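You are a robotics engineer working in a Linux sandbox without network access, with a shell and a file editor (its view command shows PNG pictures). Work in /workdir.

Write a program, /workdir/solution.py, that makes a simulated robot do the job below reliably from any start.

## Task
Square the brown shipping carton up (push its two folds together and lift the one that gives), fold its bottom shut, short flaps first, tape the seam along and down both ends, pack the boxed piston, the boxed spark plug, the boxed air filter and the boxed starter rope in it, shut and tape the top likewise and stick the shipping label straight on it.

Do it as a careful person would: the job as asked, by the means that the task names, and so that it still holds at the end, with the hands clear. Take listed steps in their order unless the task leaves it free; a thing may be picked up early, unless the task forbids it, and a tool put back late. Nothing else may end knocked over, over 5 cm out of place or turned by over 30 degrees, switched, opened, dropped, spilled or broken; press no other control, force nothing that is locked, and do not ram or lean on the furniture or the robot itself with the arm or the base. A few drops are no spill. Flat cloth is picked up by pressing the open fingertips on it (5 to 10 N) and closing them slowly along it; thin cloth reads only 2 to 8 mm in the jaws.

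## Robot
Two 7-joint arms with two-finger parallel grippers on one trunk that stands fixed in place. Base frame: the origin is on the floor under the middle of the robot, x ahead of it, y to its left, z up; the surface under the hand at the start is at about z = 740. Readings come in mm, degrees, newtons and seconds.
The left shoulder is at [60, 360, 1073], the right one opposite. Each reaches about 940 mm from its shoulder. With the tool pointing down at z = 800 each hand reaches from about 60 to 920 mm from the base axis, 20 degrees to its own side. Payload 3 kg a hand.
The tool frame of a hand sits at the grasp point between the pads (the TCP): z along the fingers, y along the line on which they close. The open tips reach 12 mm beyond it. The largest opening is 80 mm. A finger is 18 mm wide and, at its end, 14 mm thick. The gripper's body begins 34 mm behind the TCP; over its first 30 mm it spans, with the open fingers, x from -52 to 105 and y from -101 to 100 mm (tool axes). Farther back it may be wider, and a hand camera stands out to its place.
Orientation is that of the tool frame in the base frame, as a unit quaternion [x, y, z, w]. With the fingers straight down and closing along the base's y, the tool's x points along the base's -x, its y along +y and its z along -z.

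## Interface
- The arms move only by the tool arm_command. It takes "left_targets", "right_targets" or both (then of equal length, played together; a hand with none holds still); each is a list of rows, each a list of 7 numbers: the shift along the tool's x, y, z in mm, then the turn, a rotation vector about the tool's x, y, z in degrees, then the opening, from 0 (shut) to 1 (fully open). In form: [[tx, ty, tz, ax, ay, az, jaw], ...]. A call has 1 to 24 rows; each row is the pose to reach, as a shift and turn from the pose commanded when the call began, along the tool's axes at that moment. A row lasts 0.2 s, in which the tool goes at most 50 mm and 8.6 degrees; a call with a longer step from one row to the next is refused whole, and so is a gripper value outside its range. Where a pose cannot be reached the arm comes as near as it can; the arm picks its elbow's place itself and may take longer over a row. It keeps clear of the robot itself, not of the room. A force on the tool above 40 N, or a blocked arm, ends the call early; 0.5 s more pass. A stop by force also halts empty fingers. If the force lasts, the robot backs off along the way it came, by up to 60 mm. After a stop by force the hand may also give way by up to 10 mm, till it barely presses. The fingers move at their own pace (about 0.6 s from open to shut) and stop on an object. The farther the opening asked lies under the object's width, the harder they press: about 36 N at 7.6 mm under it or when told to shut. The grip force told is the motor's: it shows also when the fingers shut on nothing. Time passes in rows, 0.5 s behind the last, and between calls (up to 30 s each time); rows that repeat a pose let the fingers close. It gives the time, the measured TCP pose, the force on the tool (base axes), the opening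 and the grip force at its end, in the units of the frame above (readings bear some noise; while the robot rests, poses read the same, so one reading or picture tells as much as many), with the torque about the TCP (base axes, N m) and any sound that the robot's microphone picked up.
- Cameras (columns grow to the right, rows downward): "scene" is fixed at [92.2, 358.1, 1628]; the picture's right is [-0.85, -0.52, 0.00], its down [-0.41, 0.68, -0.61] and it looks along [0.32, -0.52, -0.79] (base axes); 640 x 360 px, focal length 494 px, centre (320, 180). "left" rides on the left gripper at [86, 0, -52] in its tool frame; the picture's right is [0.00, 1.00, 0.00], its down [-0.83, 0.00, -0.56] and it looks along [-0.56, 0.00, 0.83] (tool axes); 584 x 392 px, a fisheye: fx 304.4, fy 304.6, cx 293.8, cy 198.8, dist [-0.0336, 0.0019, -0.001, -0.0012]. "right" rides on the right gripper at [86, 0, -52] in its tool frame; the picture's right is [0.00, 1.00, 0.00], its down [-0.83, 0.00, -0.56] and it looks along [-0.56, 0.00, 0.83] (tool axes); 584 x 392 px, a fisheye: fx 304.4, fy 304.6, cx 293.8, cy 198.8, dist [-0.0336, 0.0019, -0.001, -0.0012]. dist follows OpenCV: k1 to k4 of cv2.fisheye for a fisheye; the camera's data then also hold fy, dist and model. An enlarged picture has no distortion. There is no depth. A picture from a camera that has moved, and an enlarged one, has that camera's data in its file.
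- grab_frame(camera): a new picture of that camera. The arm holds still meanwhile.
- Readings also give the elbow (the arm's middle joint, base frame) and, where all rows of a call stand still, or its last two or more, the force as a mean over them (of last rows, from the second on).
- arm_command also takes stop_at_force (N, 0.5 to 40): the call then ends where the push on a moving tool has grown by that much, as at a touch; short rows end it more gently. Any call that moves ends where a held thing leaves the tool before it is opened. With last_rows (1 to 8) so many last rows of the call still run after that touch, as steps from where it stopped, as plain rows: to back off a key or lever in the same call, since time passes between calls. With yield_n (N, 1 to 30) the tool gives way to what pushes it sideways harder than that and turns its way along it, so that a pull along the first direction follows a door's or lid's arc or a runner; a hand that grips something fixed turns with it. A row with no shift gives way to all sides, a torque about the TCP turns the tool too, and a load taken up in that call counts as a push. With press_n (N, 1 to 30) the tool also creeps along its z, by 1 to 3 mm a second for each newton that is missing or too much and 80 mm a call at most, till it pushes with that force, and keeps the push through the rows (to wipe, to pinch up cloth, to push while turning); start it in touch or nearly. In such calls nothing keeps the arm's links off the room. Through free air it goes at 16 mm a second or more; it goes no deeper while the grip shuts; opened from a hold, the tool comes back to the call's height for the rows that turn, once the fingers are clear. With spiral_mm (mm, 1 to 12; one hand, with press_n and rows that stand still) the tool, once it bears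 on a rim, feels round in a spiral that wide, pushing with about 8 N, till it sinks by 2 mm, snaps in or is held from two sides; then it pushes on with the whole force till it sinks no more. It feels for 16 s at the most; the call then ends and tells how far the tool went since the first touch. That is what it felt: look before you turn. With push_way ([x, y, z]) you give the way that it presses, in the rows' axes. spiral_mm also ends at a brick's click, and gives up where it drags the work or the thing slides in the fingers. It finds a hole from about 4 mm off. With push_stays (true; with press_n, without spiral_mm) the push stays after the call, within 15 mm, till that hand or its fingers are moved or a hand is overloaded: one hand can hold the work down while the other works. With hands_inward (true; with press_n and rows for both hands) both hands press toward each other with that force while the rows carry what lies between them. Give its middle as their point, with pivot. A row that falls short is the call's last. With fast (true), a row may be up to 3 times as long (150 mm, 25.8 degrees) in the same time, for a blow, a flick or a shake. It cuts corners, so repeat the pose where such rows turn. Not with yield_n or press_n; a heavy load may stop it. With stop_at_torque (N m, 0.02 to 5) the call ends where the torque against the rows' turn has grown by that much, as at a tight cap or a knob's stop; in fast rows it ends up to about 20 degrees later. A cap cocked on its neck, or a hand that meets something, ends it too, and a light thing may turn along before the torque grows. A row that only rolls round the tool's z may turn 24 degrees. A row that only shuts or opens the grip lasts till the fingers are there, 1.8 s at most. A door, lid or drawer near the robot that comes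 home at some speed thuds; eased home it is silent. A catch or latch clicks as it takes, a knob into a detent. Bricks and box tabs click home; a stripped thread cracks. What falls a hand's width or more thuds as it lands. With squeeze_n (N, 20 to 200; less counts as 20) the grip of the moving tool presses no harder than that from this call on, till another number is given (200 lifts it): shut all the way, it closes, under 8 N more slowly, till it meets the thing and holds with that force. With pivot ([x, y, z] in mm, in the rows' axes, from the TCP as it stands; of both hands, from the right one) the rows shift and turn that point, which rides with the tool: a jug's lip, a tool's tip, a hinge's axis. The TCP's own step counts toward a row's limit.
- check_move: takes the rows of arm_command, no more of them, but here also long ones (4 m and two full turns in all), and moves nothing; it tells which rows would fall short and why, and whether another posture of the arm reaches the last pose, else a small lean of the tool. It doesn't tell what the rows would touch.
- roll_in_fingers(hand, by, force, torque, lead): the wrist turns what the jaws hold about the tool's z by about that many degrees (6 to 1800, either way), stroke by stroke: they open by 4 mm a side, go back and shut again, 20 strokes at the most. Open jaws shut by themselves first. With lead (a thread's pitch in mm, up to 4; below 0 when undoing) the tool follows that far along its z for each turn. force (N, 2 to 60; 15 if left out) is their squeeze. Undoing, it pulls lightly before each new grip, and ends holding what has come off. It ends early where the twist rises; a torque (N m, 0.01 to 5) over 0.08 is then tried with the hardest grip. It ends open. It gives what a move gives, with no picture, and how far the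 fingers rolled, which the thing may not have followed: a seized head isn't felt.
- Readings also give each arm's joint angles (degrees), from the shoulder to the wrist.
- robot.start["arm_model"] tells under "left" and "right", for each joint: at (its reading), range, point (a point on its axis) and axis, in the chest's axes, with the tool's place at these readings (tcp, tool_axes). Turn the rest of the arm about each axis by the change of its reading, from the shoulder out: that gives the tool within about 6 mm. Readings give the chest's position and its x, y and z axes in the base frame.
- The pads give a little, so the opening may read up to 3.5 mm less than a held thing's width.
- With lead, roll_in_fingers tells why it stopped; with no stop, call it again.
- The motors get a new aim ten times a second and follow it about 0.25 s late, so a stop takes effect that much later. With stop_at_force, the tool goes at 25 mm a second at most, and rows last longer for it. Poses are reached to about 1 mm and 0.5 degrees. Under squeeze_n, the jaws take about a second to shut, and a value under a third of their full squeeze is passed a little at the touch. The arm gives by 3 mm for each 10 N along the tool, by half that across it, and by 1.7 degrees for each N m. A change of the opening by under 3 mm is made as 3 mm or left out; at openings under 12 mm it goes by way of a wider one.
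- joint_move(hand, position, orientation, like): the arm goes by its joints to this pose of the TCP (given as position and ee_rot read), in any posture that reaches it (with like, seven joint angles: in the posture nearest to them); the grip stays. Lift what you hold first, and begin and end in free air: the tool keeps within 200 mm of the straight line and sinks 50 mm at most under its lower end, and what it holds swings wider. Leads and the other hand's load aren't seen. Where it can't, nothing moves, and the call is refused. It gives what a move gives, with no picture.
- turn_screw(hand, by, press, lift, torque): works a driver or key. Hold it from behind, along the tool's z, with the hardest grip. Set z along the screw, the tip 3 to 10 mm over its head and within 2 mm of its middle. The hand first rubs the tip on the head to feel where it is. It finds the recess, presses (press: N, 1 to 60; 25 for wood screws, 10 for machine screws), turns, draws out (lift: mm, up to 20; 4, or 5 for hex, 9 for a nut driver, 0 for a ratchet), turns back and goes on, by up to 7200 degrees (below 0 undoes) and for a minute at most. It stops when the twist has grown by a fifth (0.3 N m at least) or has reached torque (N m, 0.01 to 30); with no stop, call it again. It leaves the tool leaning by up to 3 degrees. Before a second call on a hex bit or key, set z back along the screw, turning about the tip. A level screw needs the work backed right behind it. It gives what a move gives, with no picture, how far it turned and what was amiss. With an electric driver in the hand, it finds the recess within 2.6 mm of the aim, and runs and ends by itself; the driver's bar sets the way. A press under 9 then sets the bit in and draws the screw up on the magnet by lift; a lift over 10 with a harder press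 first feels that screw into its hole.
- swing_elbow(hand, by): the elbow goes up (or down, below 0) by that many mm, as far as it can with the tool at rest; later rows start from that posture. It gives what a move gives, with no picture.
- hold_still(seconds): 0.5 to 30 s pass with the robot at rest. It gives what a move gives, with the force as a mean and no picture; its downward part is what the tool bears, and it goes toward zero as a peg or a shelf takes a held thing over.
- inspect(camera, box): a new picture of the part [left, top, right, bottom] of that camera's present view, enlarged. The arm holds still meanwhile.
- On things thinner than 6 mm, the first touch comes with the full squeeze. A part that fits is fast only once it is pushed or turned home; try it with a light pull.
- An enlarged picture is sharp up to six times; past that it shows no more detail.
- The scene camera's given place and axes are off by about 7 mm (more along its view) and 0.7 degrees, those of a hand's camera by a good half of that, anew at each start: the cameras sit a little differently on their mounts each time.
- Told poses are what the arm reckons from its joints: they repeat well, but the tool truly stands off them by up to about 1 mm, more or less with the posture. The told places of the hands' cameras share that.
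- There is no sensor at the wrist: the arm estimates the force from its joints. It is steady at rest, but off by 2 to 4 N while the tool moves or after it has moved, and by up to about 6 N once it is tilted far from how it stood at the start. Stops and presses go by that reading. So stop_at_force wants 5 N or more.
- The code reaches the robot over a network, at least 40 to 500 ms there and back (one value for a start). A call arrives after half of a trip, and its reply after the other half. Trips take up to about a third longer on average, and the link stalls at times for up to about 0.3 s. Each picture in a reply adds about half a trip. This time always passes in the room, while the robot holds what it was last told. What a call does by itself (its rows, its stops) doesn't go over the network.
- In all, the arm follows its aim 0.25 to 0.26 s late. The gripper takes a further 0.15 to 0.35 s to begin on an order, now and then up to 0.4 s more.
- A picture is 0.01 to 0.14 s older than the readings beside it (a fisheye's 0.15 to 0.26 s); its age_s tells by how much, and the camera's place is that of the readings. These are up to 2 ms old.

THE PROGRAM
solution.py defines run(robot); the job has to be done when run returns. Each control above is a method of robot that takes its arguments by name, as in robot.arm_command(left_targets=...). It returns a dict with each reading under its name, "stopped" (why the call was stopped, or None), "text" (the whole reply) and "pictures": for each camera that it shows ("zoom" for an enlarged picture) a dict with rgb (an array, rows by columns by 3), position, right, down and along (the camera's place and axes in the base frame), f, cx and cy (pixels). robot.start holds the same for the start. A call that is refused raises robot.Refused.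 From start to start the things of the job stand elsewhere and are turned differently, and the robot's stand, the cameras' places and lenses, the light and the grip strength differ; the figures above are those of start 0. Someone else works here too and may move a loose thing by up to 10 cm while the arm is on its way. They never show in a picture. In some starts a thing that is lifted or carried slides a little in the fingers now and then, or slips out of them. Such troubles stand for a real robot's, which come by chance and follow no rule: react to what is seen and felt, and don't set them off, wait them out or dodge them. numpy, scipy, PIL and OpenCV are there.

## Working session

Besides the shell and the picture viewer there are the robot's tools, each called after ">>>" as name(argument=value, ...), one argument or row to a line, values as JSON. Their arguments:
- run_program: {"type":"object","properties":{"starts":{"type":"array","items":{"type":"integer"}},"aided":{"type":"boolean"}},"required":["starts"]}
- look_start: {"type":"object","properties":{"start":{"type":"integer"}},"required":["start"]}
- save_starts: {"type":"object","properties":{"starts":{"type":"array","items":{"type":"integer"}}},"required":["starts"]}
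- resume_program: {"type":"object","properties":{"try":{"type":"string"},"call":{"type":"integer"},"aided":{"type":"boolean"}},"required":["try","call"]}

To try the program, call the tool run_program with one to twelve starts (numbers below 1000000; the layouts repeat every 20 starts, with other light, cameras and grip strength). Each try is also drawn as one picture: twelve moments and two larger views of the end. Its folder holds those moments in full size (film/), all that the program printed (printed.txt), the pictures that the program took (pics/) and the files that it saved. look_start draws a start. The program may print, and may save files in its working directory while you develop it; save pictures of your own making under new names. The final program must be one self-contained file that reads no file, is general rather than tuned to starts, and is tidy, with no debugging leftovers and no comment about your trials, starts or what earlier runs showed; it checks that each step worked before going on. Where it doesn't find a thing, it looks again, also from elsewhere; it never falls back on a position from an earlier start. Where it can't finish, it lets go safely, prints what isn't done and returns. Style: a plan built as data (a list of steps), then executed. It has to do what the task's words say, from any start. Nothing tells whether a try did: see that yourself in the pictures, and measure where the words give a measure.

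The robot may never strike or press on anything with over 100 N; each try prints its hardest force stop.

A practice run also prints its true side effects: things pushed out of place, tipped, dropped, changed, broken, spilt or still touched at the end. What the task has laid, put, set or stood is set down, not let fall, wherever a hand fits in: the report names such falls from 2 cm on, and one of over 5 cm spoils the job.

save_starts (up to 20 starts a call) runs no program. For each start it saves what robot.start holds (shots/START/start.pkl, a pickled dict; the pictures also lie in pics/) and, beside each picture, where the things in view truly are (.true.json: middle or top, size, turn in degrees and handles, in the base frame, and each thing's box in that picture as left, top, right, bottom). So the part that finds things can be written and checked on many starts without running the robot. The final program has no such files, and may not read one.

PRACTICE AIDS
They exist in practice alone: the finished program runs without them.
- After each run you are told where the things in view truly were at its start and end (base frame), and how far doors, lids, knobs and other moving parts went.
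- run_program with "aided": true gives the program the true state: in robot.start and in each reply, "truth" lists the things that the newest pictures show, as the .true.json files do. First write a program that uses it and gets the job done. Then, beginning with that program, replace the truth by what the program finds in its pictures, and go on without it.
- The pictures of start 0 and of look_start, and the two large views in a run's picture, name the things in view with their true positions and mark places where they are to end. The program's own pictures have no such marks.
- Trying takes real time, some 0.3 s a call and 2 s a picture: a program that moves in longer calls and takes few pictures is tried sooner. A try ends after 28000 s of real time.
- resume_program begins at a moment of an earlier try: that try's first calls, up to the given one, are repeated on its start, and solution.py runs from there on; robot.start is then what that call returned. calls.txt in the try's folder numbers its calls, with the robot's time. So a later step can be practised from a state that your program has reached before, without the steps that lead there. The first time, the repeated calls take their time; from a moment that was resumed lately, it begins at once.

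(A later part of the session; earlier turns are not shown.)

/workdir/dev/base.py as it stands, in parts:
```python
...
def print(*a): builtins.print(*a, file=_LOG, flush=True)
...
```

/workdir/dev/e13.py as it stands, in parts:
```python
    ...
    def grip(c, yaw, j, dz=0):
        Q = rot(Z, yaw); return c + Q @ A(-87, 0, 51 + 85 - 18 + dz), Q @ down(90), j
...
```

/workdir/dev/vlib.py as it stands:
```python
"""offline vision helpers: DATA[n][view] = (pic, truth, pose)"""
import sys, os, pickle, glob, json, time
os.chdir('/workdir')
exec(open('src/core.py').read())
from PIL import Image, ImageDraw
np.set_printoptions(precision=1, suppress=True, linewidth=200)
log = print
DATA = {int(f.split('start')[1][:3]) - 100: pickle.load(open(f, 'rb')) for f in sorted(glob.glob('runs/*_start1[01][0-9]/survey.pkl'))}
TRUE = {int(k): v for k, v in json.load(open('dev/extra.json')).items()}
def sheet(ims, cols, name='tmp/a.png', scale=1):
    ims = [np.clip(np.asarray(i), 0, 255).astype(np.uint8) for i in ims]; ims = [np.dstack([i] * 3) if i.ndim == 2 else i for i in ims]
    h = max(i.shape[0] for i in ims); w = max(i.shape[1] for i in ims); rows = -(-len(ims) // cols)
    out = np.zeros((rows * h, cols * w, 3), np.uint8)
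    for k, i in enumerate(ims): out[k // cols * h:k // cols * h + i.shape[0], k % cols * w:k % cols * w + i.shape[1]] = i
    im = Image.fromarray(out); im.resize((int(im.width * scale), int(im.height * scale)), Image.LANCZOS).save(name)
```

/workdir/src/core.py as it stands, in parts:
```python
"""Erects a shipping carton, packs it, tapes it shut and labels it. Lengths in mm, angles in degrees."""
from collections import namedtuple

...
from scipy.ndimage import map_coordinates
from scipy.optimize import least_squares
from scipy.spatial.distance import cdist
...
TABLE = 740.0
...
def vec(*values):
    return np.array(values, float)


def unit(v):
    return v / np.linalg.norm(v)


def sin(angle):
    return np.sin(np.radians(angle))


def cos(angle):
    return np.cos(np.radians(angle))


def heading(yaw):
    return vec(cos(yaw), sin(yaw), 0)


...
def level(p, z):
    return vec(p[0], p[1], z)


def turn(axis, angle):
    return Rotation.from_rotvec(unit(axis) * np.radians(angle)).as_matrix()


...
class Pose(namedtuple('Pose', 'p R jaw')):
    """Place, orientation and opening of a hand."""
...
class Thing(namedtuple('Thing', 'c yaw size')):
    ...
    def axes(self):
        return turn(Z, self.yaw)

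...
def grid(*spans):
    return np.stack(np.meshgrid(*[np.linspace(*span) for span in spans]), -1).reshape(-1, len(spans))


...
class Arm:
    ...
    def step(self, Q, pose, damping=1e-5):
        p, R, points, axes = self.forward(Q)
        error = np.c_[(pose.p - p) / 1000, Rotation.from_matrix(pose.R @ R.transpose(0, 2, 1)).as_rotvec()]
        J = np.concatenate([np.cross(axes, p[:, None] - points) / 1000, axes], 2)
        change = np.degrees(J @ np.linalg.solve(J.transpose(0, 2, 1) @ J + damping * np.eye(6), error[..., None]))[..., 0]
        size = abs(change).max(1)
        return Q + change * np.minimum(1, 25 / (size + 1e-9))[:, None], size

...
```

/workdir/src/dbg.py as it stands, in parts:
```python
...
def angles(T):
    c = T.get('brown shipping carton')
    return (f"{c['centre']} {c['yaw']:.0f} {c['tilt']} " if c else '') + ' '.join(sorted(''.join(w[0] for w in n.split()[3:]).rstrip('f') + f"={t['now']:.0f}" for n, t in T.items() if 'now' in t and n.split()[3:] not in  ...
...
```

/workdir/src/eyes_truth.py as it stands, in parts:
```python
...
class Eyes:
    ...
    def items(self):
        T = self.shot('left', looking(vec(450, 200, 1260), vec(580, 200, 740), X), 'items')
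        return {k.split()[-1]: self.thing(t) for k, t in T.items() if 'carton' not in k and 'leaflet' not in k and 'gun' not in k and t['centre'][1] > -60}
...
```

View /workdir/tmp/a.png

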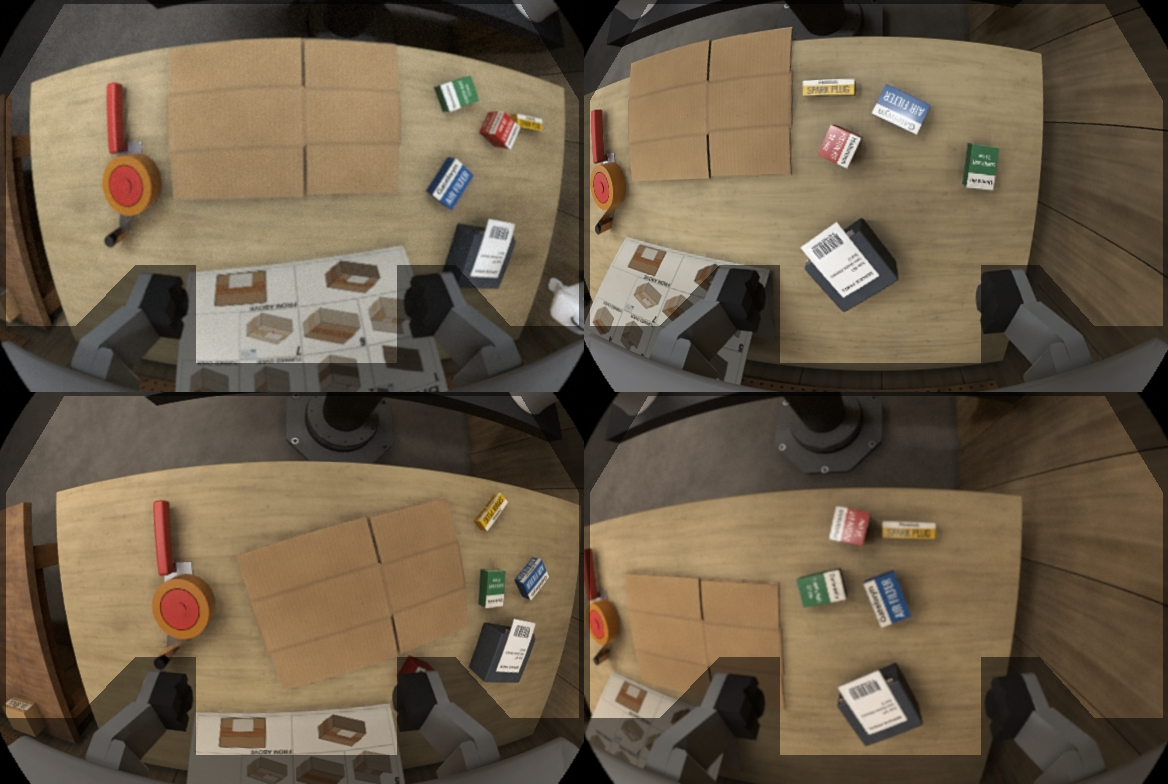

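```bash
cd /workdir && cat > src/view.py <<'E'
# ---------------------------------------------------------------- seeing

CAMERA_AT = vec(86, 0, -52)
CAMERA_AXES = np.column_stack([Y, vec(-.827, 0, -.562), vec(-.562, 0, .827)])
CLEAR_OF_FINGERS = np.array([(64, 4), (520, 4), (578, 100), (578, 320), (515, 320), (460, 260), (384, 260), (384, 362),
                             (204, 362), (204, 260), (128, 260), (72, 320), (6, 320), (6, 100)])


def looking(eye, target, down=X):
    """The hand's pose that puts its camera at eye, looking at target."""
    z = unit(target - eye)
    y = unit(down - z * (down @ z))
    R = np.column_stack([np.cross(y, z), y, z]) @ CAMERA_AXES.T
    return Pose(eye - R @ CAMERA_AT, R, 80)


def blurred(image, sigma):
    return cv2.GaussianBlur(image, (0, 0), sigma)


def sample(image, u, v):
    values = cv2.remap(image, u.reshape(-1, u.shape[-1]), v.reshape(-1, v.shape[-1]), cv2.INTER_LINEAR)
    return values.reshape(u.shape + image.shape[2:])


class View:
    """A hand camera's picture; `mount` corrects the camera's place (mm) and axes (degrees)."""

    def __init__(self, picture, mount):
        self.picture = picture
        self.told = np.column_stack([picture['right'], picture['down'], picture['along']])
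        self.remount(mount)
        red, green, blue = np.moveaxis(np.log(picture['rgb'].astype(np.float32) + 12), 2, 0)
        self.colour = np.dstack([(red + green + blue) / 3, red - green, blue - green])
        self.usable = cv2.fillPoly(np.zeros_like(red), [CLEAR_OF_FINGERS], 1)
        smooth = blurred(self.colour * np.float32([1, 3, 1.5]), 1.2)
        du, dv = (cv2.Sobel(smooth, -1, *order, scale=1 / 8) for order in ((1, 0), (0, 1)))
        steep = np.sqrt((du * du + dv * dv).sum(2))
        edges = np.dstack([(du * du - dv * dv).sum(2), 2 * (du * dv).sum(2)]) * (self.usable / (steep + 1e-6) / (steep + .04))[..., None]
        self.edges = blurred(edges, .8)
        self.wide_edges = blurred(edges, 1.5) + blurred(edges, 5)

    def remount(self, mount):
        self.p = self.picture['position'] + self.told @ mount[:3]
        self.R = self.told @ Rotation.from_rotvec(mount[3:], degrees=True).as_matrix()

    def pixels(self, points):
        picture = self.picture
        x, y, z = np.moveaxis(((points - self.p) @ self.R).astype(np.float32), -1, 0)
        r = np.hypot(x, y) + 1e-6
        angle = np.arctan2(r, z)
        k = angle / r * np.polyval(np.float32([*picture['dist'][::-1], 1]), angle * angle)
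        return np.float32(picture['cx'] + picture['f'] * k * x), np.float32(picture['cy'] + picture['fy'] * k * y)

    def at(self, image, points):
        return sample(image, *self.pixels(points))


def floor_plan(x, y, z, step):
    """Points of a level plane as an image: rows along x, columns along y."""
    return np.dstack(np.broadcast_arrays(np.arange(*x, step)[:, None], np.arange(*y, step), z))


def calibrate(views):
    """The correction of a camera's mount that makes its rays to the same marks meet."""
    plan = floor_plan((150, 950), (views[0].p[1] - 400, views[0].p[1] + 400), TABLE + 20, 1.25)
    found = []
    for view in views:
        grey = np.clip(view.at(view.colour[..., 0], plan) * 110 - 380, 0, 255).astype(np.uint8)
        usable = cv2.erode(view.at(view.usable, plan).astype(np.uint8), np.ones((15, 15)))
        marks, looks = cv2.SIFT_create(1500, contrastThreshold=.01).detectAndCompute(grey, usable)
        spots = plan[0, 0] + 1.25 * np.array([(mark.pt[1] - .25, mark.pt[0] - .25, 0) for mark in marks])
        found.append((spots, (spots - view.p) @ view.R, looks))
    pairs = []
    for i, j in combinations(range(len(views)), 2):
        unlike = cdist(found[i][2], found[j][2]) + 1e3 * (cdist(found[i][0], found[j][0]) > 70)
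        best, second = np.sort(unlike, 1)[:, :2].T
        sure = (best < .7 * second) & (best < 250)
        pairs.append((views[i], found[i][1][sure], views[j], found[j][1][unlike.argmin(1)[sure]]))

    def misses(mount):
        for view in views:
            view.remount(mount)
        return np.concatenate([skew(a.p, rays @ a.R.T, b.p, others @ b.R.T) for a, rays, b, others in pairs] + [mount / vec(4, 4, 4, .4, .4, .4) / 2])
    def skew(p, r, q, s):
        n = np.cross(r, s)
        e = n @ (p - q) / np.linalg.norm(n, axis=1)
        return e
    fit = least_squares(misses, np.zeros(6), loss='cauchy', f_scale=.7, x_scale=[1, 1, 1, .1, .1, .1])
    e = misses(fit.x)
    log([len(p[1]) for p in pairs], 'inl', (abs(e) < 1.5).sum(), 'med', np.median(abs(e)).round(2), 'was', np.median(abs(misses(np.zeros(6)))).round(2), fit.x.round(2), np.sqrt(np.diag(np.linalg.inv(fit.jac.T @ fit.jac))).round(2) * .6)
    misses(fit.x)
    return fit.x
E
sed -i 's/^from collections import namedtuple/from collections import namedtuple\nfrom itertools import combinations/' src/core.py
cat > dev/v2.py <<'E'
exec(open('dev/vlib.py').read()); exec(open('src/view.py').read())
np.set_printoptions(precision=2)
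M={}
for n in range(20):
  for s in 'rl':
    t=time.time(); vs=[View(DATA[n][s+k][0],np.zeros(6)) for k in ('c0','c1','w','n')]
    print(n,s,end=' '); M[n,s]=calibrate(vs)
print(time.time()-t); pickle.dump(M,open('tmp/mounts.pkl','wb'))
E
python3 dev/v2.py
```

```text
0 r [66, 69, 27, 108, 34, 33] inl 190 med 1.1 was 2.13 [ 0.28 -0.09 -3.69 -0.64  0.28  0.01] [0.07 0.07 1.54 0.04 0.02 0.04]
0 l [186, 136, 83, 88, 71, 70] inl 486 med 0.3 was 1.5 [ 0.2   0.41  6.55  0.33  0.29 -0.35] [0.03 0.04 0.67 0.02 0.01 0.04]
1 r [70, 76, 24, 78, 28, 33] inl 212 med 0.66 was 0.9 [-0.27  0.38 -3.76  0.01 -0.05 -0.03] [0.05 0.07 1.14 0.02 0.02 0.04]
1 l [142, 105, 73, 74, 70, 77] inl 405 med 0.29 was 2.76 [-0.22  0.45  5.94  0.2   0.67 -0.46] [0.04 0.04 0.73 0.02 0.01 0.04]
2 r [81, 76, 20, 135, 24, 25] inl 243 med 0.65 was 1.2 [ 0.47  0.18  6.29  0.51 -0.25 -0.33] [0.05 0.07 1.17 0.04 0.02 0.04]
2 l [201, 175, 125, 164, 128, 119] inl 640 med 0.52 was 3.04 [  0.42   0.6  -10.17  -0.81  -0.36   0.57] [0.04 0.04 0.63 0.01 0.01 0.04]
3 r [82, 54, 33, 80, 32, 36] inl 227 med 0.57 was 1.3 [-0.03  0.31  5.8   0.33  0.07 -0.28] [0.05 0.05 1.22 0.04 0.02 0.04]
3 l [153, 86, 69, 60, 51, 47] inl 353 med 0.32 was 3.3 [-0.33  0.04  8.25  0.46  0.99 -0.45] [0.05 0.04 0.85 0.02 0.01 0.05]
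4 r [76, 64, 25, 65, 26, 30] inl 180 med 0.77 was 3.65 [-0.03  0.1   0.56  0.13  0.63  0.03] [0.07 0.05 1.24 0.03 0.01 0.06]
4 l [98, 88, 60, 48, 37, 49] inl 267 med 0.45 was 2.27 [ 0.03  0.3  -9.5  -0.78  0.04  0.87] [0.04 0.05 1.32 0.03 0.02 0.07]
5 r [91, 81, 35, 112, 28, 23] inl 245 med 0.69 was 1.46 [ 0.02  0.59 14.99  0.51  0.17  0.2 ] [0.05 0.07 1.16 0.04 0.02 0.04]
5 l [173, 152, 106, 92, 68, 77] inl 477 med 0.61 was 3.8 [ 0.   -0.06 -4.06 -1.01  0.48  0.27] [0.04 0.04 0.85 0.02 0.01 0.05]
6 r [61, 70, 54, 107, 48, 24] inl 192 med 1.3 was 5.74 [-0.54  0.19  3.5   0.46  0.5  -0.04] [0.07 0.07 1.25 0.04 0.02 0.04]
6 l [169, 126, 117, 125, 114, 96] inl 529 med 0.56 was 2.34 [-0.25  0.36 -4.13 -0.55  0.13  0.16] [0.06 0.04 0.73 0.01 0.01 0.05]
7 r [76, 42, 20, 15, 24, 31] inl 135 med 0.51 was 1.17 [-0.14  0.67  4.24 -0.01 -0.04 -0.39] [0.07 0.07 1.7  0.05 0.03 0.04]
7 l [137, 103, 76, 97, 77, 63] inl 352 med 0.64 was 1.18 [ 0.09 -0.5  -2.97 -0.14  0.13 -0.35] [0.05 0.04 0.92 0.02 0.01 0.05]
8 r [64, 66, 20, 91, 39, 26] inl 208 med 0.71 was 2.35 [ 0.47  0.14  1.46  0.24 -0.5  -0.1 ] [0.06 0.08 0.99 0.01 0.02 0.03]
8 l [151, 99, 114, 83, 71, 89] inl 444 med 0.5 was 1.64 [-0.02  0.82 -3.19 -0.24 -0.19 -0.13] [0.05 0.05 0.78 0.02 0.01 0.05]
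9 r [59, 54, 17, 58, 33, 16] inl 127 med 1.14 was 1.44 [ 0.08  0.27  0.39 -0.1   0.14  0.32] [0.06 0.08 1.37 0.04 0.02 0.06]
9 l [115, 90, 87, 62, 52, 71] inl 334 med 0.44 was 1.69 [-0.08  0.09 17.47  0.6   0.24 -0.89] [0.05 0.05 0.94 0.02 0.01 0.05]
10 r [93, 91, 34, 98, 47, 27] inl 263 med 0.78 was 2.25 [ 0.07  0.79 -3.65 -0.62  0.16 -0.08] [0.06 0.06 1.13 0.03 0.02 0.04]
10 l [148, 100, 57, 79, 44, 50] inl 372 med 0.36 was 1.4 [ 0.17  0.05  5.17  0.51 -0.25  0.14] [0.04 0.07 0.8  0.02 0.01 0.05]
11 r [92, 67, 31, 95, 52, 44] inl 263 med 0.53 was 0.95 [ 0.01  0.21 -5.4  -0.2   0.13 -0.11] [0.06 0.05 0.94 0.02 0.01 0.02]
11 l [135, 105, 95, 85, 61, 82] inl 442 med 0.24 was 1.59 [ 0.06  0.84  5.47 -0.04 -0.33  0.49] [0.04 0.04 0.7  0.02 0.01 0.04]
12 r [108, 108, 47, 95, 43, 48] inl 272 med 0.78 was 1.47 [ 0.16  0.39 -3.58 -0.12  0.07 -0.26] [0.05 0.07 1.25 0.03 0.02 0.03]
12 l [129, 112, 110, 87, 51, 80] inl 406 med 0.41 was 1.83 [ 0.1   0.86  1.1  -0.3   0.05  0.18] [0.04 0.05 1.1  0.02 0.01 0.05]
13 r [91, 79, 44, 94, 41, 40] inl 169 med 2.36 was 5.95 [ 0.28  0.11  5.08  0.29  0.7  -0.13] [0.08 0.05 1.46 0.04 0.02 0.05]
13 l [139, 120, 121, 108, 107, 112] inl 491 med 0.43 was 0.89 [-0.03  0.17  7.74  0.24  0.11 -0.45] [0.04 0.05 0.78 0.02 0.01 0.04]
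14 r [75, 46, 32, 47, 39, 40] inl 151 med 1.25 was 2.91 [ 0.49  0.38 -0.29  0.3   0.3  -0.44] [0.05 0.07 1.59 0.04 0.02 0.05]
14 l [168, 90, 95, 66, 82, 62] inl 443 med 0.3 was 0.86 [0.04 0.34 3.41 0.11 0.21 0.13] [0.04 0.04 0.85 0.02 0.01 0.04]
15 r [106, 60, 34, 66, 25, 31] inl 193 med 0.75 was 2.45 [ 0.03 -0.25  5.58  0.21  0.55 -0.19] [0.05 0.05 1.36 0.03 0.02 0.04]
15 l [171, 105, 97, 80, 59, 71] inl 389 med 0.54 was 2.79 [ 0.24  0.92  0.76 -0.39  0.24  0.16] [0.04 0.05 0.67 0.01 0.01 0.05]
16 r [103, 94, 33, 119, 39, 33] inl 238 med 0.92 was 2.37 [ -0.1   -0.04 -10.65  -0.62   0.29  -0.1 ] [0.05 0.06 1.28 0.03 0.02 0.04]
16 l [104, 120, 83, 79, 60, 93] inl 399 med 0.57 was 3.92 [3.01 5.31 6.23 0.22 0.   0.13] [0.18 0.28 0.71 0.04 0.02 0.05]
17 r [109, 100, 57, 109, 63, 49] inl 322 med 0.65 was 1.29 [-0.55  0.36 -3.83  0.1   0.06 -0.07] [0.06 0.07 0.67 0.02 0.01 0.02]
17 l [170, 118, 89, 111, 82, 73] inl 441 med 0.52 was 4.16 [ 0.1  -0.18  4.03  0.88  0.82 -0.82] [0.04 0.04 0.56 0.01 0.01 0.05]
18 r [74, 52, 26, 62, 27, 28] inl 163 med 0.89 was 1.78 [ 0.16  0.38 -5.91 -0.32  0.19 -0.34] [0.06 0.08 1.4  0.03 0.02 0.05]
18 l [76, 147, 113, 87, 62, 76] inl 379 med 0.56 was 1.99 [ 0.27  0.28  7.4  -0.13 -0.04  0.03] [0.05 0.05 0.8  0.02 0.01 0.04]
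19 r [67, 67, 24, 92, 33, 35] inl 199 med 0.97 was 2.01 [ 0.04  0.21  2.32 -0.37  0.27 -0.16] [0.07 0.05 1.31 0.04 0.02 0.07]
19 l [160, 103, 115, 81, 89, 83] inl 462 med 0.6 was 2.02 [-0.28  0.26 -4.7  -0.68 -0.34  0.5 ] [0.04 0.05 0.92 0.02 0.01 0.06]
1.477229118347168
```

```bash
cd /workdir && python3 - <<'E'
s=open('src/view.py').read()
i=s.index('    def misses(mount):')
s=s[:i]+'''    def misses(mount):
        for view in views:
            view.remount(mount)
        gaps = []
        for pair in pairs:
            slopes = [rays @ view.R[:2].T / (rays @ view.R[2:].T) for view, rays in pair]
            hits = [view.p[:2] + slope * (TABLE + 20 - view.p[2]) for (view, _), slope in zip(pair, slopes)]
            gap, drift = hits[0] - hits[1], slopes[0] - slopes[1]
            height = -(gap * drift).sum(1, keepdims=True) / ((drift * drift).sum(1, keepdims=True) + 1e-4)
            gaps.append((gap + height * drift).ravel())
        return np.concatenate(gaps + [mount / vec(4, 4, 4, .4, .4, .4)])

    fit = least_squares(misses, np.zeros(6), loss='soft_l1', f_scale=.7, x_scale=[1, 1, 1, .1, .1, .1])
    fit = least_squares(misses, fit.x, loss='cauchy', f_scale=.7, x_scale=[1, 1, 1, .1, .1, .1])
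    e = misses(fit.x)
    log([len(p[0][1]) for p in pairs], 'inl', (abs(e) < 1.5).mean().round(2), 'med', np.median(abs(e)).round(2), 'was', np.median(abs(misses(np.zeros(6)))).round(2), fit.x.round(2))
    misses(fit.x)
    return fit.x
'''
s=s.replace("pairs.append((views[i], found[i][1][sure], views[j], found[j][1][unlike.argmin(1)[sure]]))","pairs.append(((views[i], found[i][1][sure]), (views[j], found[j][1][unlike.argmin(1)[sure]])))")
open('src/view.py','w').write(s)
E
python3 dev/v2.py
```

```text
0 r [66, 69, 27, 108, 34, 33] inl 0.62 med 0.83 was 1.22 [ 0.14 -0.09 -2.7  -0.61  0.3   0.  ]
0 l [186, 136, 83, 88, 71, 70] inl 0.8 med 0.37 was 1.42 [ 0.16  0.16  6.71  0.31  0.29 -0.34]
1 r [70, 76, 24, 78, 28, 33] inl 0.71 med 0.67 was 0.81 [-0.03  1.49 -0.34  0.21 -0.12 -0.1 ]
1 l [142, 105, 73, 74, 70, 77] inl 0.77 med 0.4 was 1.74 [-0.9   0.64  6.85  0.25  0.76 -0.45]
2 r [81, 76, 20, 135, 24, 25] inl 0.72 med 0.68 was 0.99 [ 0.48  0.46 11.96  0.77 -0.29 -0.4 ]
2 l [201, 175, 125, 164, 128, 119] inl 0.73 med 0.54 was 1.76 [ 0.34  0.93 -9.94 -0.77 -0.35  0.55]
3 r [82, 54, 33, 80, 32, 36] inl 0.75 med 0.62 was 0.95 [-0.26  0.34  6.66  0.35  0.09 -0.28]
3 l [153, 86, 69, 60, 51, 47] inl 0.77 med 0.43 was 1.95 [-0.14  0.03  8.64  0.46  0.99 -0.49]
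4 r [76, 64, 25, 65, 26, 30] inl 0.65 med 0.75 was 1.6 [-0.12  0.33 -1.12  0.1   0.64  0.  ]
4 l [98, 88, 60, 48, 37, 49] inl 0.72 med 0.57 was 1.25 [  0.13   0.34 -11.63  -0.84   0.04   0.91]
5 r [91, 81, 35, 112, 28, 23] inl 0.7 med 0.71 was 1.11 [ 0.12  0.67 14.49  0.53  0.13  0.18]
5 l [173, 152, 106, 92, 68, 77] inl 0.77 med 0.38 was 2.33 [ 2.88  4.07  2.5  -0.46  0.13 -0.22]
6 r [61, 70, 54, 107, 48, 24] inl 0.59 med 0.99 was 3.43 [-0.56  0.24  3.2   0.46  0.5  -0.06]
6 l [169, 126, 117, 125, 114, 96] inl 0.73 med 0.41 was 1.77 [-2.42  1.13 -0.45 -0.4   0.4   0.05]
7 r [76, 42, 20, 15, 24, 31] inl 0.69 med 0.77 was 1.06 [-0.15  0.82  5.1   0.01  0.01 -0.39]
7 l [137, 103, 76, 97, 77, 63] inl 0.67 med 0.74 was 1.16 [ 0.39 -0.48 -0.12 -0.06  0.13 -0.38]
8 r [64, 66, 20, 91, 39, 26] inl 0.71 med 0.62 was 1.27 [ 0.52 -2.19 -6.58 -0.21 -0.48  0.09]
8 l [151, 99, 114, 83, 71, 89] inl 0.76 med 0.33 was 1.41 [-2.62  2.45  1.56  0.07  0.16 -0.2 ]
9 r [59, 54, 17, 58, 33, 16] inl 0.58 med 1.09 was 1.29 [-0.06  1.78  9.84  0.37  0.14  0.1 ]
9 l [115, 90, 87, 62, 52, 71] inl 0.74 med 0.53 was 1.22 [-0.25 -0.04 20.21  0.68  0.22 -0.9 ]
10 r [93, 91, 34, 98, 47, 27] inl 0.7 med 0.78 was 1.52 [ 0.07  0.76 -6.88 -0.69  0.12 -0.07]
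10 l [148, 100, 57, 79, 44, 50] inl 0.79 med 0.31 was 1.23 [-0.67 -1.99  2.6   0.26 -0.15  0.31]
11 r [92, 67, 31, 95, 52, 44] inl 0.75 med 0.52 was 0.99 [ 0.54  0.41 -5.76 -0.19  0.05 -0.12]
11 l [135, 105, 95, 85, 61, 82] inl 0.79 med 0.31 was 1.67 [ 0.14  0.84  6.19 -0.02 -0.34  0.46]
12 r [108, 108, 47, 95, 43, 48] inl 0.64 med 0.82 was 1.19 [ 0.15  0.56 -4.91 -0.14  0.05 -0.26]
12 l [129, 112, 110, 87, 51, 80] inl 0.73 med 0.46 was 1.5 [ 0.07  0.87 -0.26 -0.33  0.06  0.22]
13 r [91, 79, 44, 94, 41, 40] inl 0.52 med 1.41 was 2.33 [ 0.33  0.37  2.95  0.38  0.58 -0.25]
13 l [139, 120, 121, 108, 107, 112] inl 0.72 med 0.37 was 0.9 [ 0.39 -2.06  3.34 -0.06  0.01 -0.16]
14 r [75, 46, 32, 47, 39, 40] inl 0.62 med 1.02 was 1.89 [ 0.52  0.58 -0.85  0.3   0.32 -0.46]
14 l [168, 90, 95, 66, 82, 62] inl 0.77 med 0.39 was 1.17 [1.53 0.5  2.82 0.08 0.03 0.02]
15 r [106, 60, 34, 66, 25, 31] inl 0.63 med 0.91 was 1.46 [ 0.11 -0.24  1.06  0.07  0.57 -0.2 ]
15 l [171, 105, 97, 80, 59, 71] inl 0.67 med 0.77 was 1.87 [ 1.21  1.88  4.79 -0.22  0.11 -0.04]
16 r [103, 94, 33, 119, 39, 33] inl 0.63 med 0.88 was 1.19 [ -0.09  -0.01 -10.31  -0.59   0.27  -0.14]
16 l [104, 120, 83, 79, 60, 93] inl 0.79 med 0.38 was 2.24 [ 3.76  4.41  3.91  0.07 -0.11  0.2 ]
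17 r [109, 100, 57, 109, 63, 49] inl 0.71 med 0.68 was 1.01 [-0.7   0.9  -3.13  0.18  0.06 -0.1 ]
17 l [170, 118, 89, 111, 82, 73] inl 0.7 med 0.58 was 2.65 [ 0.1   0.04  4.82  0.92  0.85 -0.88]
18 r [74, 52, 26, 62, 27, 28] inl 0.67 med 0.94 was 1.35 [-0.02  0.82  2.18 -0.05  0.18 -0.41]
18 l [76, 147, 113, 87, 62, 76] inl 0.7 med 0.48 was 1.32 [ 0.22  0.38  7.49 -0.12 -0.04  0.02]
19 r [67, 67, 24, 92, 33, 35] inl 0.67 med 0.83 was 1.23 [ 0.01  0.35  2.11 -0.36  0.29 -0.25]
19 l [160, 103, 115, 81, 89, 83] inl 0.75 med 0.37 was 1.41 [-2.98  4.89  5.07  0.    0.01  0.2 ]
1.813593864440918
```

```bash
cd /workdir && python3 - <<'E'
s=open('src/view.py').read()
s=s.replace("+ 1e-4)\n            gaps.append((gap + height * drift).ravel())","+ W ** 2)\n            gaps.append(np.c_[gap + height * drift, W * height].ravel())").replace("def calibrate(views):","def calibrate(views, W=.02, T=4):").replace("vec(4, 4, 4, .4, .4, .4)","vec(T, T, T, .4, .4, .4)")
s=s.replace('''    def at(self, image, points):
        return sample(image, *self.pixels(points))
''','''    def at(self, image, points):
        return sample(image, *self.pixels(points))

    def support(self, points, steps, wide=False):
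        """How clearly the picture has an edge at each point, running along its step."""
        (u, v), (u2, v2) = self.pixels(points), self.pixels(points + steps)
        du, dv = u2 - u, v2 - v
        edges = sample(self.wide_edges if wide else self.edges, u, v)
        return (edges[..., 0] * (dv * dv - du * du) - 2 * edges[..., 1] * du * dv) / (du * du + dv * dv + 1e-6)

    def sees(self, points, panels):
        """Whether the panels (hypothesis, panel, [corner, side, side]) leave the points (hypothesis, point) in sight."""
        corner, a, b = np.moveaxis(panels.astype(np.float32), 2, 0)
        normal = np.cross(a, b)
        into = np.linalg.inv(np.stack([a, b, normal / np.linalg.norm(normal, axis=-1, keepdims=True)], -1))
        eye = into @ (np.float32(self.p) - corner)[..., None]
        local = into @ np.float32(points).transpose(0, 2, 1)[:, None] - into @ corner[..., None]
        depth = local[:, :, 2]
        share = depth / (depth - eye[:, :, 2])
        u, v = (local[:, :, k] + (eye[:, :, k] - local[:, :, k]) * share for k in (0, 1))
        return ~((depth * np.sign(eye[:, :, 2]) < -1.5) & (abs(u - .5) < .5) & (abs(v - .5) < .5)).any(1)
''')
s+='''

def placed(panels, x, y, yaw):
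    """Panels ([corner, side, side], about the origin) turned and shifted, once for each hypothesis."""
    flat = (panels[..., 0] + 1j * panels[..., 1]) * np.exp(1j * np.radians(yaw))[:, None, None]
    flat[:, :, 0] += (x + 1j * y)[:, None]
    return np.stack(np.broadcast_arrays(flat.real, flat.imag, panels[..., 2]), -1)


def borders(panels, count=6):
    """Points along the panels' borders, and the borders' directions there."""
    corner, a, b = np.moveaxis(panels, 2, 0)
    starts, sides = np.concatenate([corner, corner + b, corner, corner + a], 1), np.concatenate([a, a, b, b], 1)
    points = starts[:, :, None] + sides[:, :, None] * ((np.arange(count) + .5) / count)[:, None]
    return points.reshape(len(panels), -1, 3), np.repeat(sides, count, 1) / 50


def best_of(score, middle, span, crowd=120, rounds=40):
    """The values within middle +- span that score best, and their score."""
    middle, span = np.array(middle, float), np.array(span, float)
    found = differential_evolution(lambda P: -score(P), np.c_[middle - span, middle + span], vectorized=True, updating='deferred', x0=middle,
                                   popsize=crowd // len(middle), maxiter=rounds, strategy='randtobest1bin', recombination=.9, tol=1e-3, polish=False, seed=0)
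    return found.x, -found.fun
'''
open('src/view.py','w').write(s)
E
sed -i 's/^from scipy.optimize import least_squares/from scipy.optimize import differential_evolution, least_squares/' src/core.py
cat > dev/v3.py <<'E'
exec(open('dev/vlib.py').read()); exec(open('src/view.py').read())
# mean orthophotos of the flat carton, gun, label in their true frames (pairs of opposite views cancel the mount's error)
M=pickle.load(open('tmp/mounts.pkl','rb'))
def ortho(v,c,yaw,xs,ys,z,step=.5):
    P=floor_plan(xs,ys,0,step)@turn(Z,yaw).T+level(vec(*c),z); return v.at(np.ascontiguousarray(v.picture['rgb']),P)
ims=[]
for n in (0,5,11):
    T=TRUE[n]; g=T['red tape gun']; v=View(DATA[n]['rn'][0],M[n,'r'])
    for z in (783,):
        im=ortho(v,g['centre'],g['yaw'],(-180,180),(-90,90),z).copy()
        for x in range(0,720,40): im[x,:8 if x%200!=160 else 20]=255
        for y in range(20,360,40): im[:8 if y!=180 else 20,y]=255
        ims.append(im)
for n in (0,5):
    T=TRUE[n]; g=T['brown shipping carton']; v=View(DATA[n]['rw'][0],M[n,'r'])
    im=ortho(v,vec(*g['centre'])+85*heading(g['yaw']),g['yaw'],(-240,240),(-160,160),750,2/3).copy(); ims.append(im)
sheet(ims,5)
E
python3 dev/v3.py
```

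```text
(no output)
```

View /workdir/tmp/a.png

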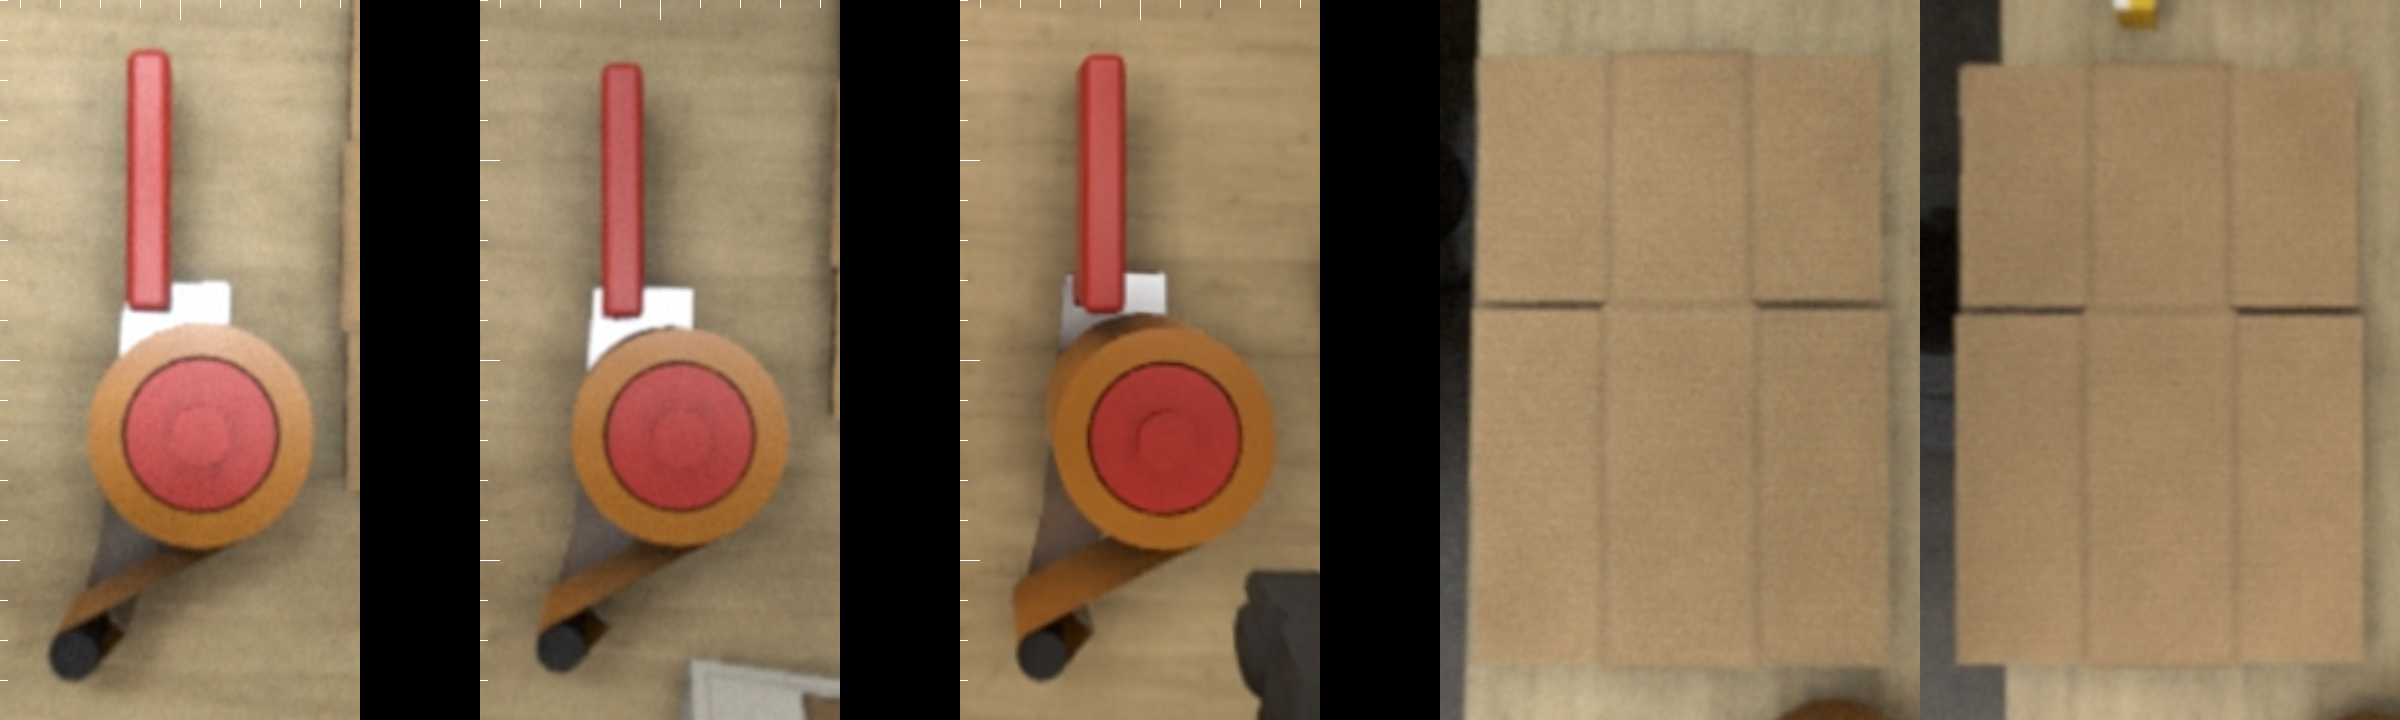

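```bash
cd /workdir && python3 - <<'E'
s=open('src/view.py').read()
i=s.index('def borders(')
j=s.index('def best_of(')
s=s[:i]+'''def borders(panels):
    """The panels' borders as lines ([start, step])."""
    corner, a, b = np.moveaxis(panels, 2, 0)
    return np.stack([np.concatenate([corner, corner + b, corner, corner + a], 1), np.concatenate([a, a, b, b], 1)], 2)


def likeness(views, shape, wide=False, count=5):
    """How well the views bear out the edges of each hypothesis, given as panels or as lines."""
    solid = shape.shape[2] == 3
    starts, steps = np.moveaxis(borders(shape) if solid else shape, 2, 0)
    points = (starts[:, :, None] + steps[:, :, None] * ((np.arange(count) + .5) / count)[:, None]).reshape(len(shape), -1, 3)
    total = seen = 0
    for view in views:
        weights = view.at(view.usable, points) * (view.sees(points, shape) if solid else 1)
        total += (view.support(points, np.repeat(steps, count, 1) / 50, wide) * weights).sum(1)
        seen += weights.sum(1)
    return total / (seen + points.shape[1] / 10)


def panel(corner, a, b):
    return np.stack([np.stack(np.broadcast_arrays(*part), -1) if isinstance(part, tuple) else part for part in (corner, a, b)], -2)


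def tube_shape(x, y, yaw, angle):
    """The carton lying on a long wall, raised by angle from flat; x and y give the middle of that wall."""
    rise = WIDTH * (cos(angle)[:, None] * X + sin(angle)[:, None] * Z)
    run = LENGTH * X + 0 * rise
    corner, panels = vec(-LENGTH / 2, 0, TABLE + BOARD + 1) + 0 * rise, []
    for side, half in ((rise, WALL / 2 - 3), (run, WALL / 2), (-rise, WALL / 2 - 3)):
        way = side / np.linalg.norm(side, axis=1, keepdims=True)
        face = corner + BOARD * np.cross(way, Y)
        panels.append(np.broadcast_arrays(face - half * Y, side, 2 * half * Y))
        panels += [np.broadcast_arrays(face + 2 * way + k * half * Y, side - 4 * way, k * FLAP * Y) for k in (-1, 1)]
        corner = corner + side
    return placed(np.transpose(panels, (2, 0, 1, 3)), x, y, yaw)


def carton_shape(z, x, y, yaw, skew, *flaps):
    """The standing carton with its walls' middle at z and its upper flaps (short, short, long, long) folded by these angles."""
    across = cos(90 + skew)[:, None] * X + sin(90 + skew)[:, None] * Y
    along, panels = X + 0 * across, []
    for k, angle in zip((1, -1, -1, 1), flaps):
        short = len(panels) < 4
        outward, out, side, hinge = (k * along, LENGTH / 2, WIDTH * across, WALL / 2 - 4) if short else (k * across, WIDTH / 2, LENGTH * along, WALL / 2)
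        s, c = sin(angle)[:, None], cos(angle)[:, None]
        middle = outward * out + (z + hinge) * Z
        panels.append(np.broadcast_arrays(middle + outward * BOARD / 2 - side * .51, side * 1.02, (TABLE + BOARD - z - hinge) * Z))
        panels.append(np.broadcast_arrays(middle + (outward * c + Z * s) * BOARD * (1 + s) / 2 - side * .49, side * .98, FLAP * (Z * c - outward * s)))
    return placed(np.transpose(panels, (2, 0, 1, 3)), x, y, yaw)


def box_shape(size, x, y, yaw, floor=TABLE):
    a, b, c = np.diag(size)
    top = (floor + size[2]) * Z - (a + b) / 2
    return placed(np.array([[top, a, b], [top, a, -c], [top, b, -c], [top + b, a, -c], [top + a, b, -c]]), x, y, yaw)


def gun_shape(x, y, yaw):
    """The handle's outline and the rims of hub, roll and roller; x and y give the grip."""
    handle = borders(np.array([[[vec(-115, -10.5, 779), 128 * X, 21 * Y]]]))[0, [0, 1, 0, 1, 0, 1, 2, 3]]
    rims = [[vec(*centre) + radius * heading(angle), radius * (heading(angle + step) - heading(angle))]
            for centre, radius, step in (((73, 28, 795), 37.5, 20), ((73, 28, 795), 54.5, 20)) for angle in range(0, 360, step)]
    return placed(np.array([*handle, *rims]), x, y, yaw)


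'''+s[j:]
s=s.replace("score(P), np.c_","score(*P), np.c_")
open('src/view.py','w').write(s)
E
cat >> dev/vlib.py <<'E'
LENGTH, WIDTH, WALL, FLAP, BOARD = 240.0, 170.0, 102.0, 85.0, 3.5
ON_FLAPS, UPRIGHT = TABLE + FLAP + WALL / 2, TABLE + 1 + WALL / 2
def draw(view, shape, scale=2, crop=None):
    im = cv2.resize(view.picture['rgb'], None, fx=scale, fy=scale, interpolation=cv2.INTER_CUBIC)
    solid = shape.shape[2] == 3; L = (borders(shape) if solid else shape)[0]
    P = (L[:, :1] + L[:, 1:] * np.linspace(.03, .97, 14)[:, None]).reshape(1, -1, 3)
    ok = view.sees(P, shape)[0] if solid else np.ones(P.shape[1], bool); u, v = view.pixels(P[0])
    for a, b in zip(u[ok], v[ok]): cv2.circle(im, (int((a + .5) * scale), int((b + .5) * scale)), 1, (0, 255, 255), -1)
    if crop: a, b = int(np.clip(u.mean() * scale - crop, 0, im.shape[1] - 2 * crop)), int(np.clip(v.mean() * scale - crop, 0, im.shape[0] - 2 * crop)); im = im[b:b + 2 * crop, a:a + 2 * crop]
    return im
one = lambda P: [np.array([p]) for p in P]
E
cat > dev/v4.py <<'E'
exec(open('dev/vlib.py').read()); exec(open('src/view.py').read())
log=lambda *a:None
res={}
for n in range(20):
    T=TRUE[n]; c=T['brown shipping carton']; g=T['red tape gun']; gg=vec(*g['centre'])+turn(Z,g['yaw'])@vec(-37.1,-16.9,0)
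    vs={k:View(DATA[n][k][0],np.zeros(6)) for k in ('rc0','rc1','rw','rn')}
    for tag,m in (('none',np.zeros(6)),('w02',calibrate(list(vs.values()),.02,4)),('w05',calibrate(list(vs.values()),.05,2.5)),('rot',calibrate(list(vs.values()),.02,.03))):
        for v in vs.values(): v.remount(m)
        t=time.time(); e=[]
        tr=vec(*c['centre'][:2],c['yaw'])
        for k in ('rc0','rc1','rw'):
            P,s=best_of(lambda x,y,yaw: likeness([vs[k]],tube_shape(x,y,yaw,0*x+2),True),tr+[3,3,1],[15,15,4],60,20)
            P,s=best_of(lambda x,y,yaw: likeness([vs[k]],tube_shape(x,y,yaw,0*x+2)),P,[4,4,1],60,20)
            d=P-tr; e.append(np.r_[(turn(Z,-c['yaw'])@level(d,0))[:2],d[2],s*10])
        tr=vec(*gg[:2],g['yaw'])
        for k in ('rn',):
            P,s=best_of(lambda x,y,yaw: likeness([vs[k]],gun_shape(x,y,yaw),True),tr+[3,3,1],[15,15,8],60,20)
            P,s=best_of(lambda x,y,yaw: likeness([vs[k]],gun_shape(x,y,yaw)),P,[4,4,2],60,20); e.append(np.r_[P-tr,s*10])
        res.setdefault(tag,[]).append(np.concatenate(e))
print(time.time()-t)
np.set_printoptions(precision=2)
for tag,r in res.items(): r=np.array(r); print(tag,'\n mean',r.mean(0),'\n std ',r.std(0),'\n max ',abs(r-r.mean(0)).max(0))
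E
python3 dev/v4.py
```

```text
0.6779534816741943
none 
 mean [ 0.48  1.74 -0.16  3.13  0.17 -1.21 -0.03  3.27  2.01  0.09  0.06  3.36 -1.06 -1.96 -0.4   7.32] 
 std  [2.58 3.32 0.48 0.32 2.66 3.21 0.62 0.16 2.68 3.76 0.48 0.19 2.82 2.26 0.27 0.14] 
 max  [4.94 7.39 1.02 0.8  5.23 6.08 1.24 0.29 5.62 6.63 1.15 0.35 4.92 5.97 0.74 0.24]
w02 
 mean [-0.26 -0.05  0.36  3.01  0.93 -0.76  0.19  3.2   0.99 -0.29  0.29  3.28 -0.9  -0.73 -0.26  7.2 ] 
 std  [2.37 2.18 0.5  0.4  2.69 2.13 0.57 0.3  2.08 2.13 0.41 0.26 1.97 1.   0.16 0.32] 
 max  [8.47 4.77 1.24 0.9  9.52 5.7  1.01 0.66 7.09 4.89 0.98 0.51 5.79 2.43 0.35 1.06]
w05 
 mean [-0.61  0.87  0.25  3.03  0.57 -0.33  0.1   3.23  0.78  0.16  0.31  3.3  -0.19 -0.68 -0.19  7.26] 
 std  [1.57 1.91 0.41 0.34 2.03 1.65 0.55 0.24 1.44 1.64 0.42 0.21 1.37 0.76 0.13 0.24] 
 max  [4.47 4.62 0.98 0.87 5.87 3.27 0.96 0.54 2.86 3.42 0.88 0.36 2.85 1.96 0.26 0.62]
rot 
 mean [-1.07  0.2   0.07  3.12 -0.1  -0.33  0.16  3.32  0.3   0.33  0.28  3.36 -0.3  -0.89 -0.2   7.32] 
 std  [1.05 2.07 0.5  0.32 0.85 1.99 0.53 0.14 0.98 1.36 0.36 0.18 1.37 1.11 0.19 0.13] 
 max  [2.01 4.47 1.16 0.81 1.81 4.3  1.08 0.26 2.2  2.64 0.81 0.35 2.41 3.16 0.54 0.26]
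```

```bash
cd /workdir && python3 - <<'E'
s=open('src/view.py').read()
i=s.index('    def misses(mount):'); j=s.index('def placed(')
s=s[:i]+'''    def misses(mount):
        gaps = [mount / .4]
        for pair in pairs:
            rays = [rays @ view.axes(mount).T for view, rays in pair]
            slopes = [ray[:, :2] / ray[:, 2:] for ray in rays]
            hits = [view.p[:2] + slope * (TABLE + 20 - view.p[2]) for (view, _), slope in zip(pair, slopes)]
            gap, drift = hits[0] - hits[1], slopes[0] - slopes[1]
            height = -(gap * drift).sum(1, keepdims=True) / ((drift * drift).sum(1, keepdims=True) + .02 ** 2)
            gaps.append(np.c_[gap + height * drift, .02 * height].ravel())
        return np.concatenate(gaps)

    rough = least_squares(misses, np.zeros(3), loss='soft_l1', f_scale=.7).x
    return least_squares(misses, rough, loss='cauchy', f_scale=.7).x


'''+s[j:]
s=s.replace("def calibrate(views, W=.02, T=4):","def calibrate(views):")
s=s.replace('''        self.picture = picture
        self.told = np.column_stack([picture['right'], picture['down'], picture['along']])
        self.remount(mount)
''','''        self.picture, self.p = picture, vec(*picture['position'])
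        self.R = self.axes(mount)
''')
s=s.replace('''    def remount(self, mount):
        self.p = self.picture['position'] + self.told @ mount[:3]
        self.R = self.told @ Rotation.from_rotvec(mount[3:], degrees=True).as_matrix()
''','''    def axes(self, mount):
        return np.column_stack([self.picture[name] for name in ('right', 'down', 'along')]) @ Rotation.from_rotvec(mount, degrees=True).as_matrix()
''').replace("corrects the camera's place (mm) and axes (degrees)","is a small turn that corrects the camera's told axes")
s=s.replace('''        smooth = blurred(self.colour *''','''        wood = self.colour[(self.usable > 0) & (self.colour[..., 0] > 4.5) & (abs(self.colour[..., 2] + .32) < .2)]
        self.tone = blurred(self.colour, 1) - (np.median(wood, 0) if len(wood) else 0)
        smooth = blurred(self.colour *''')
open('src/view.py','w').write(s)
E
cat > dev/v5.py <<'E'
exec(open('dev/vlib.py').read()); exec(open('src/view.py').read())
M={(n,s):calibrate([View(DATA[n][s+k][0],np.zeros(3)) for k in ('c0','c1','w','n')]) for n in range(20) for s in 'rl'}
pickle.dump(M,open('tmp/mounts.pkl','wb'))
np.set_printoptions(precision=2)
out={}
for n in range(20):
  for k in ('lc0','lc1','lw','ln','rn','rw'):
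    v=View(DATA[n][k][0],M[n,k[0]]); T=TRUE[n]
    R={nm:vec(*t['centre'])+grid((-.42,.42,15),(-.42,.42,15),(.5,.5,1))*t['size']@turn(Z,t['yaw']).T for nm,t in T.items() if nm.startswith('boxed') or nm=='shipping label'}
    g=T['red tape gun']; hub=vec(*g['centre'])+turn(Z,2)@vec(36,11,26)
    R['hub']=hub+grid((-22,22,15),(-22,22,15),(0,0,1)); R['roll']=hub+46*np.array([heading(a) for a in range(0,360,2)])
    t=T['label feeder']; R['feeder']=vec(*t['centre'])+grid((-.45,-.38,3),(-.4,.4,60),(.5,.5,1))*t['size']@turn(Z,t['yaw']).T
    for nm,P in R.items():
        if v.at(v.usable,P[None]).min()<1: continue
        t=v.at(v.tone,P[None])[0]; z=(t[:,1]+.115)+1j*(t[:,2]-.255); top=z[abs(z)>=np.percentile(abs(z),55)]
        out.setdefault(nm,[]).append((np.degrees(np.angle(top.mean()))%360,abs(top.mean()),np.median(t[:,0])))
for nm,a in out.items(): a=np.array(a); print(nm,len(a),'hue',np.percentile(a[:,0],[0,5,50,95,100]),'sat',np.percentile(a[:,1],[0,5,20,50,100]),'L',np.percentile(a[:,2],[0,5,50,95,100]))
E
python3 dev/v5.py
```

```text
boxed piston 67 hue [  0.25   1.78 351.52 358.13 358.54] sat [0.04 0.15 0.38 0.56 0.89] L [-0.22 -0.16  0.14  0.55  0.66]
boxed spark plug 81 hue [278.92 279.5  282.09 289.03 292.67] sat [0.14 0.4  0.6  0.92 1.35] L [-0.35 -0.29 -0.04  0.27  0.69]
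boxed air filter 91 hue [116.6  128.94 134.94 139.19 140.58] sat [0.13 0.29 0.35 0.45 0.58] L [-0.27 -0.13  0.01  0.28  0.52]
boxed starter rope 91 hue [188.07 208.33 214.25 218.56 222.35] sat [0.09 0.17 0.24 0.46 0.59] L [-0.42 -0.26 -0.02  0.5   0.52]
shipping label 57 hue [ 11.1   77.6  293.79 328.91 346.34] sat [0.   0.01 0.01 0.02 0.04] L [0.4  0.41 0.54 0.63 0.68]
feeder 65 hue [104.12 117.31 126.27 135.93 299.16] sat [0.03 0.06 0.07 0.07 0.18] L [-0.76 -0.7  -0.51 -0.42 -0.4 ]
hub 51 hue [352.11 352.47 354.28 356.8  358.13] sat [0.63 0.78 0.86 0.96 1.12] L [-0.6  -0.52 -0.27 -0.16  0.07]
roll 33 hue [295.08 295.45 297.73 312.07 329.12] sat [0.58 0.68 0.79 0.84 0.96] L [-0.45 -0.37 -0.16  0.02  0.17]
```

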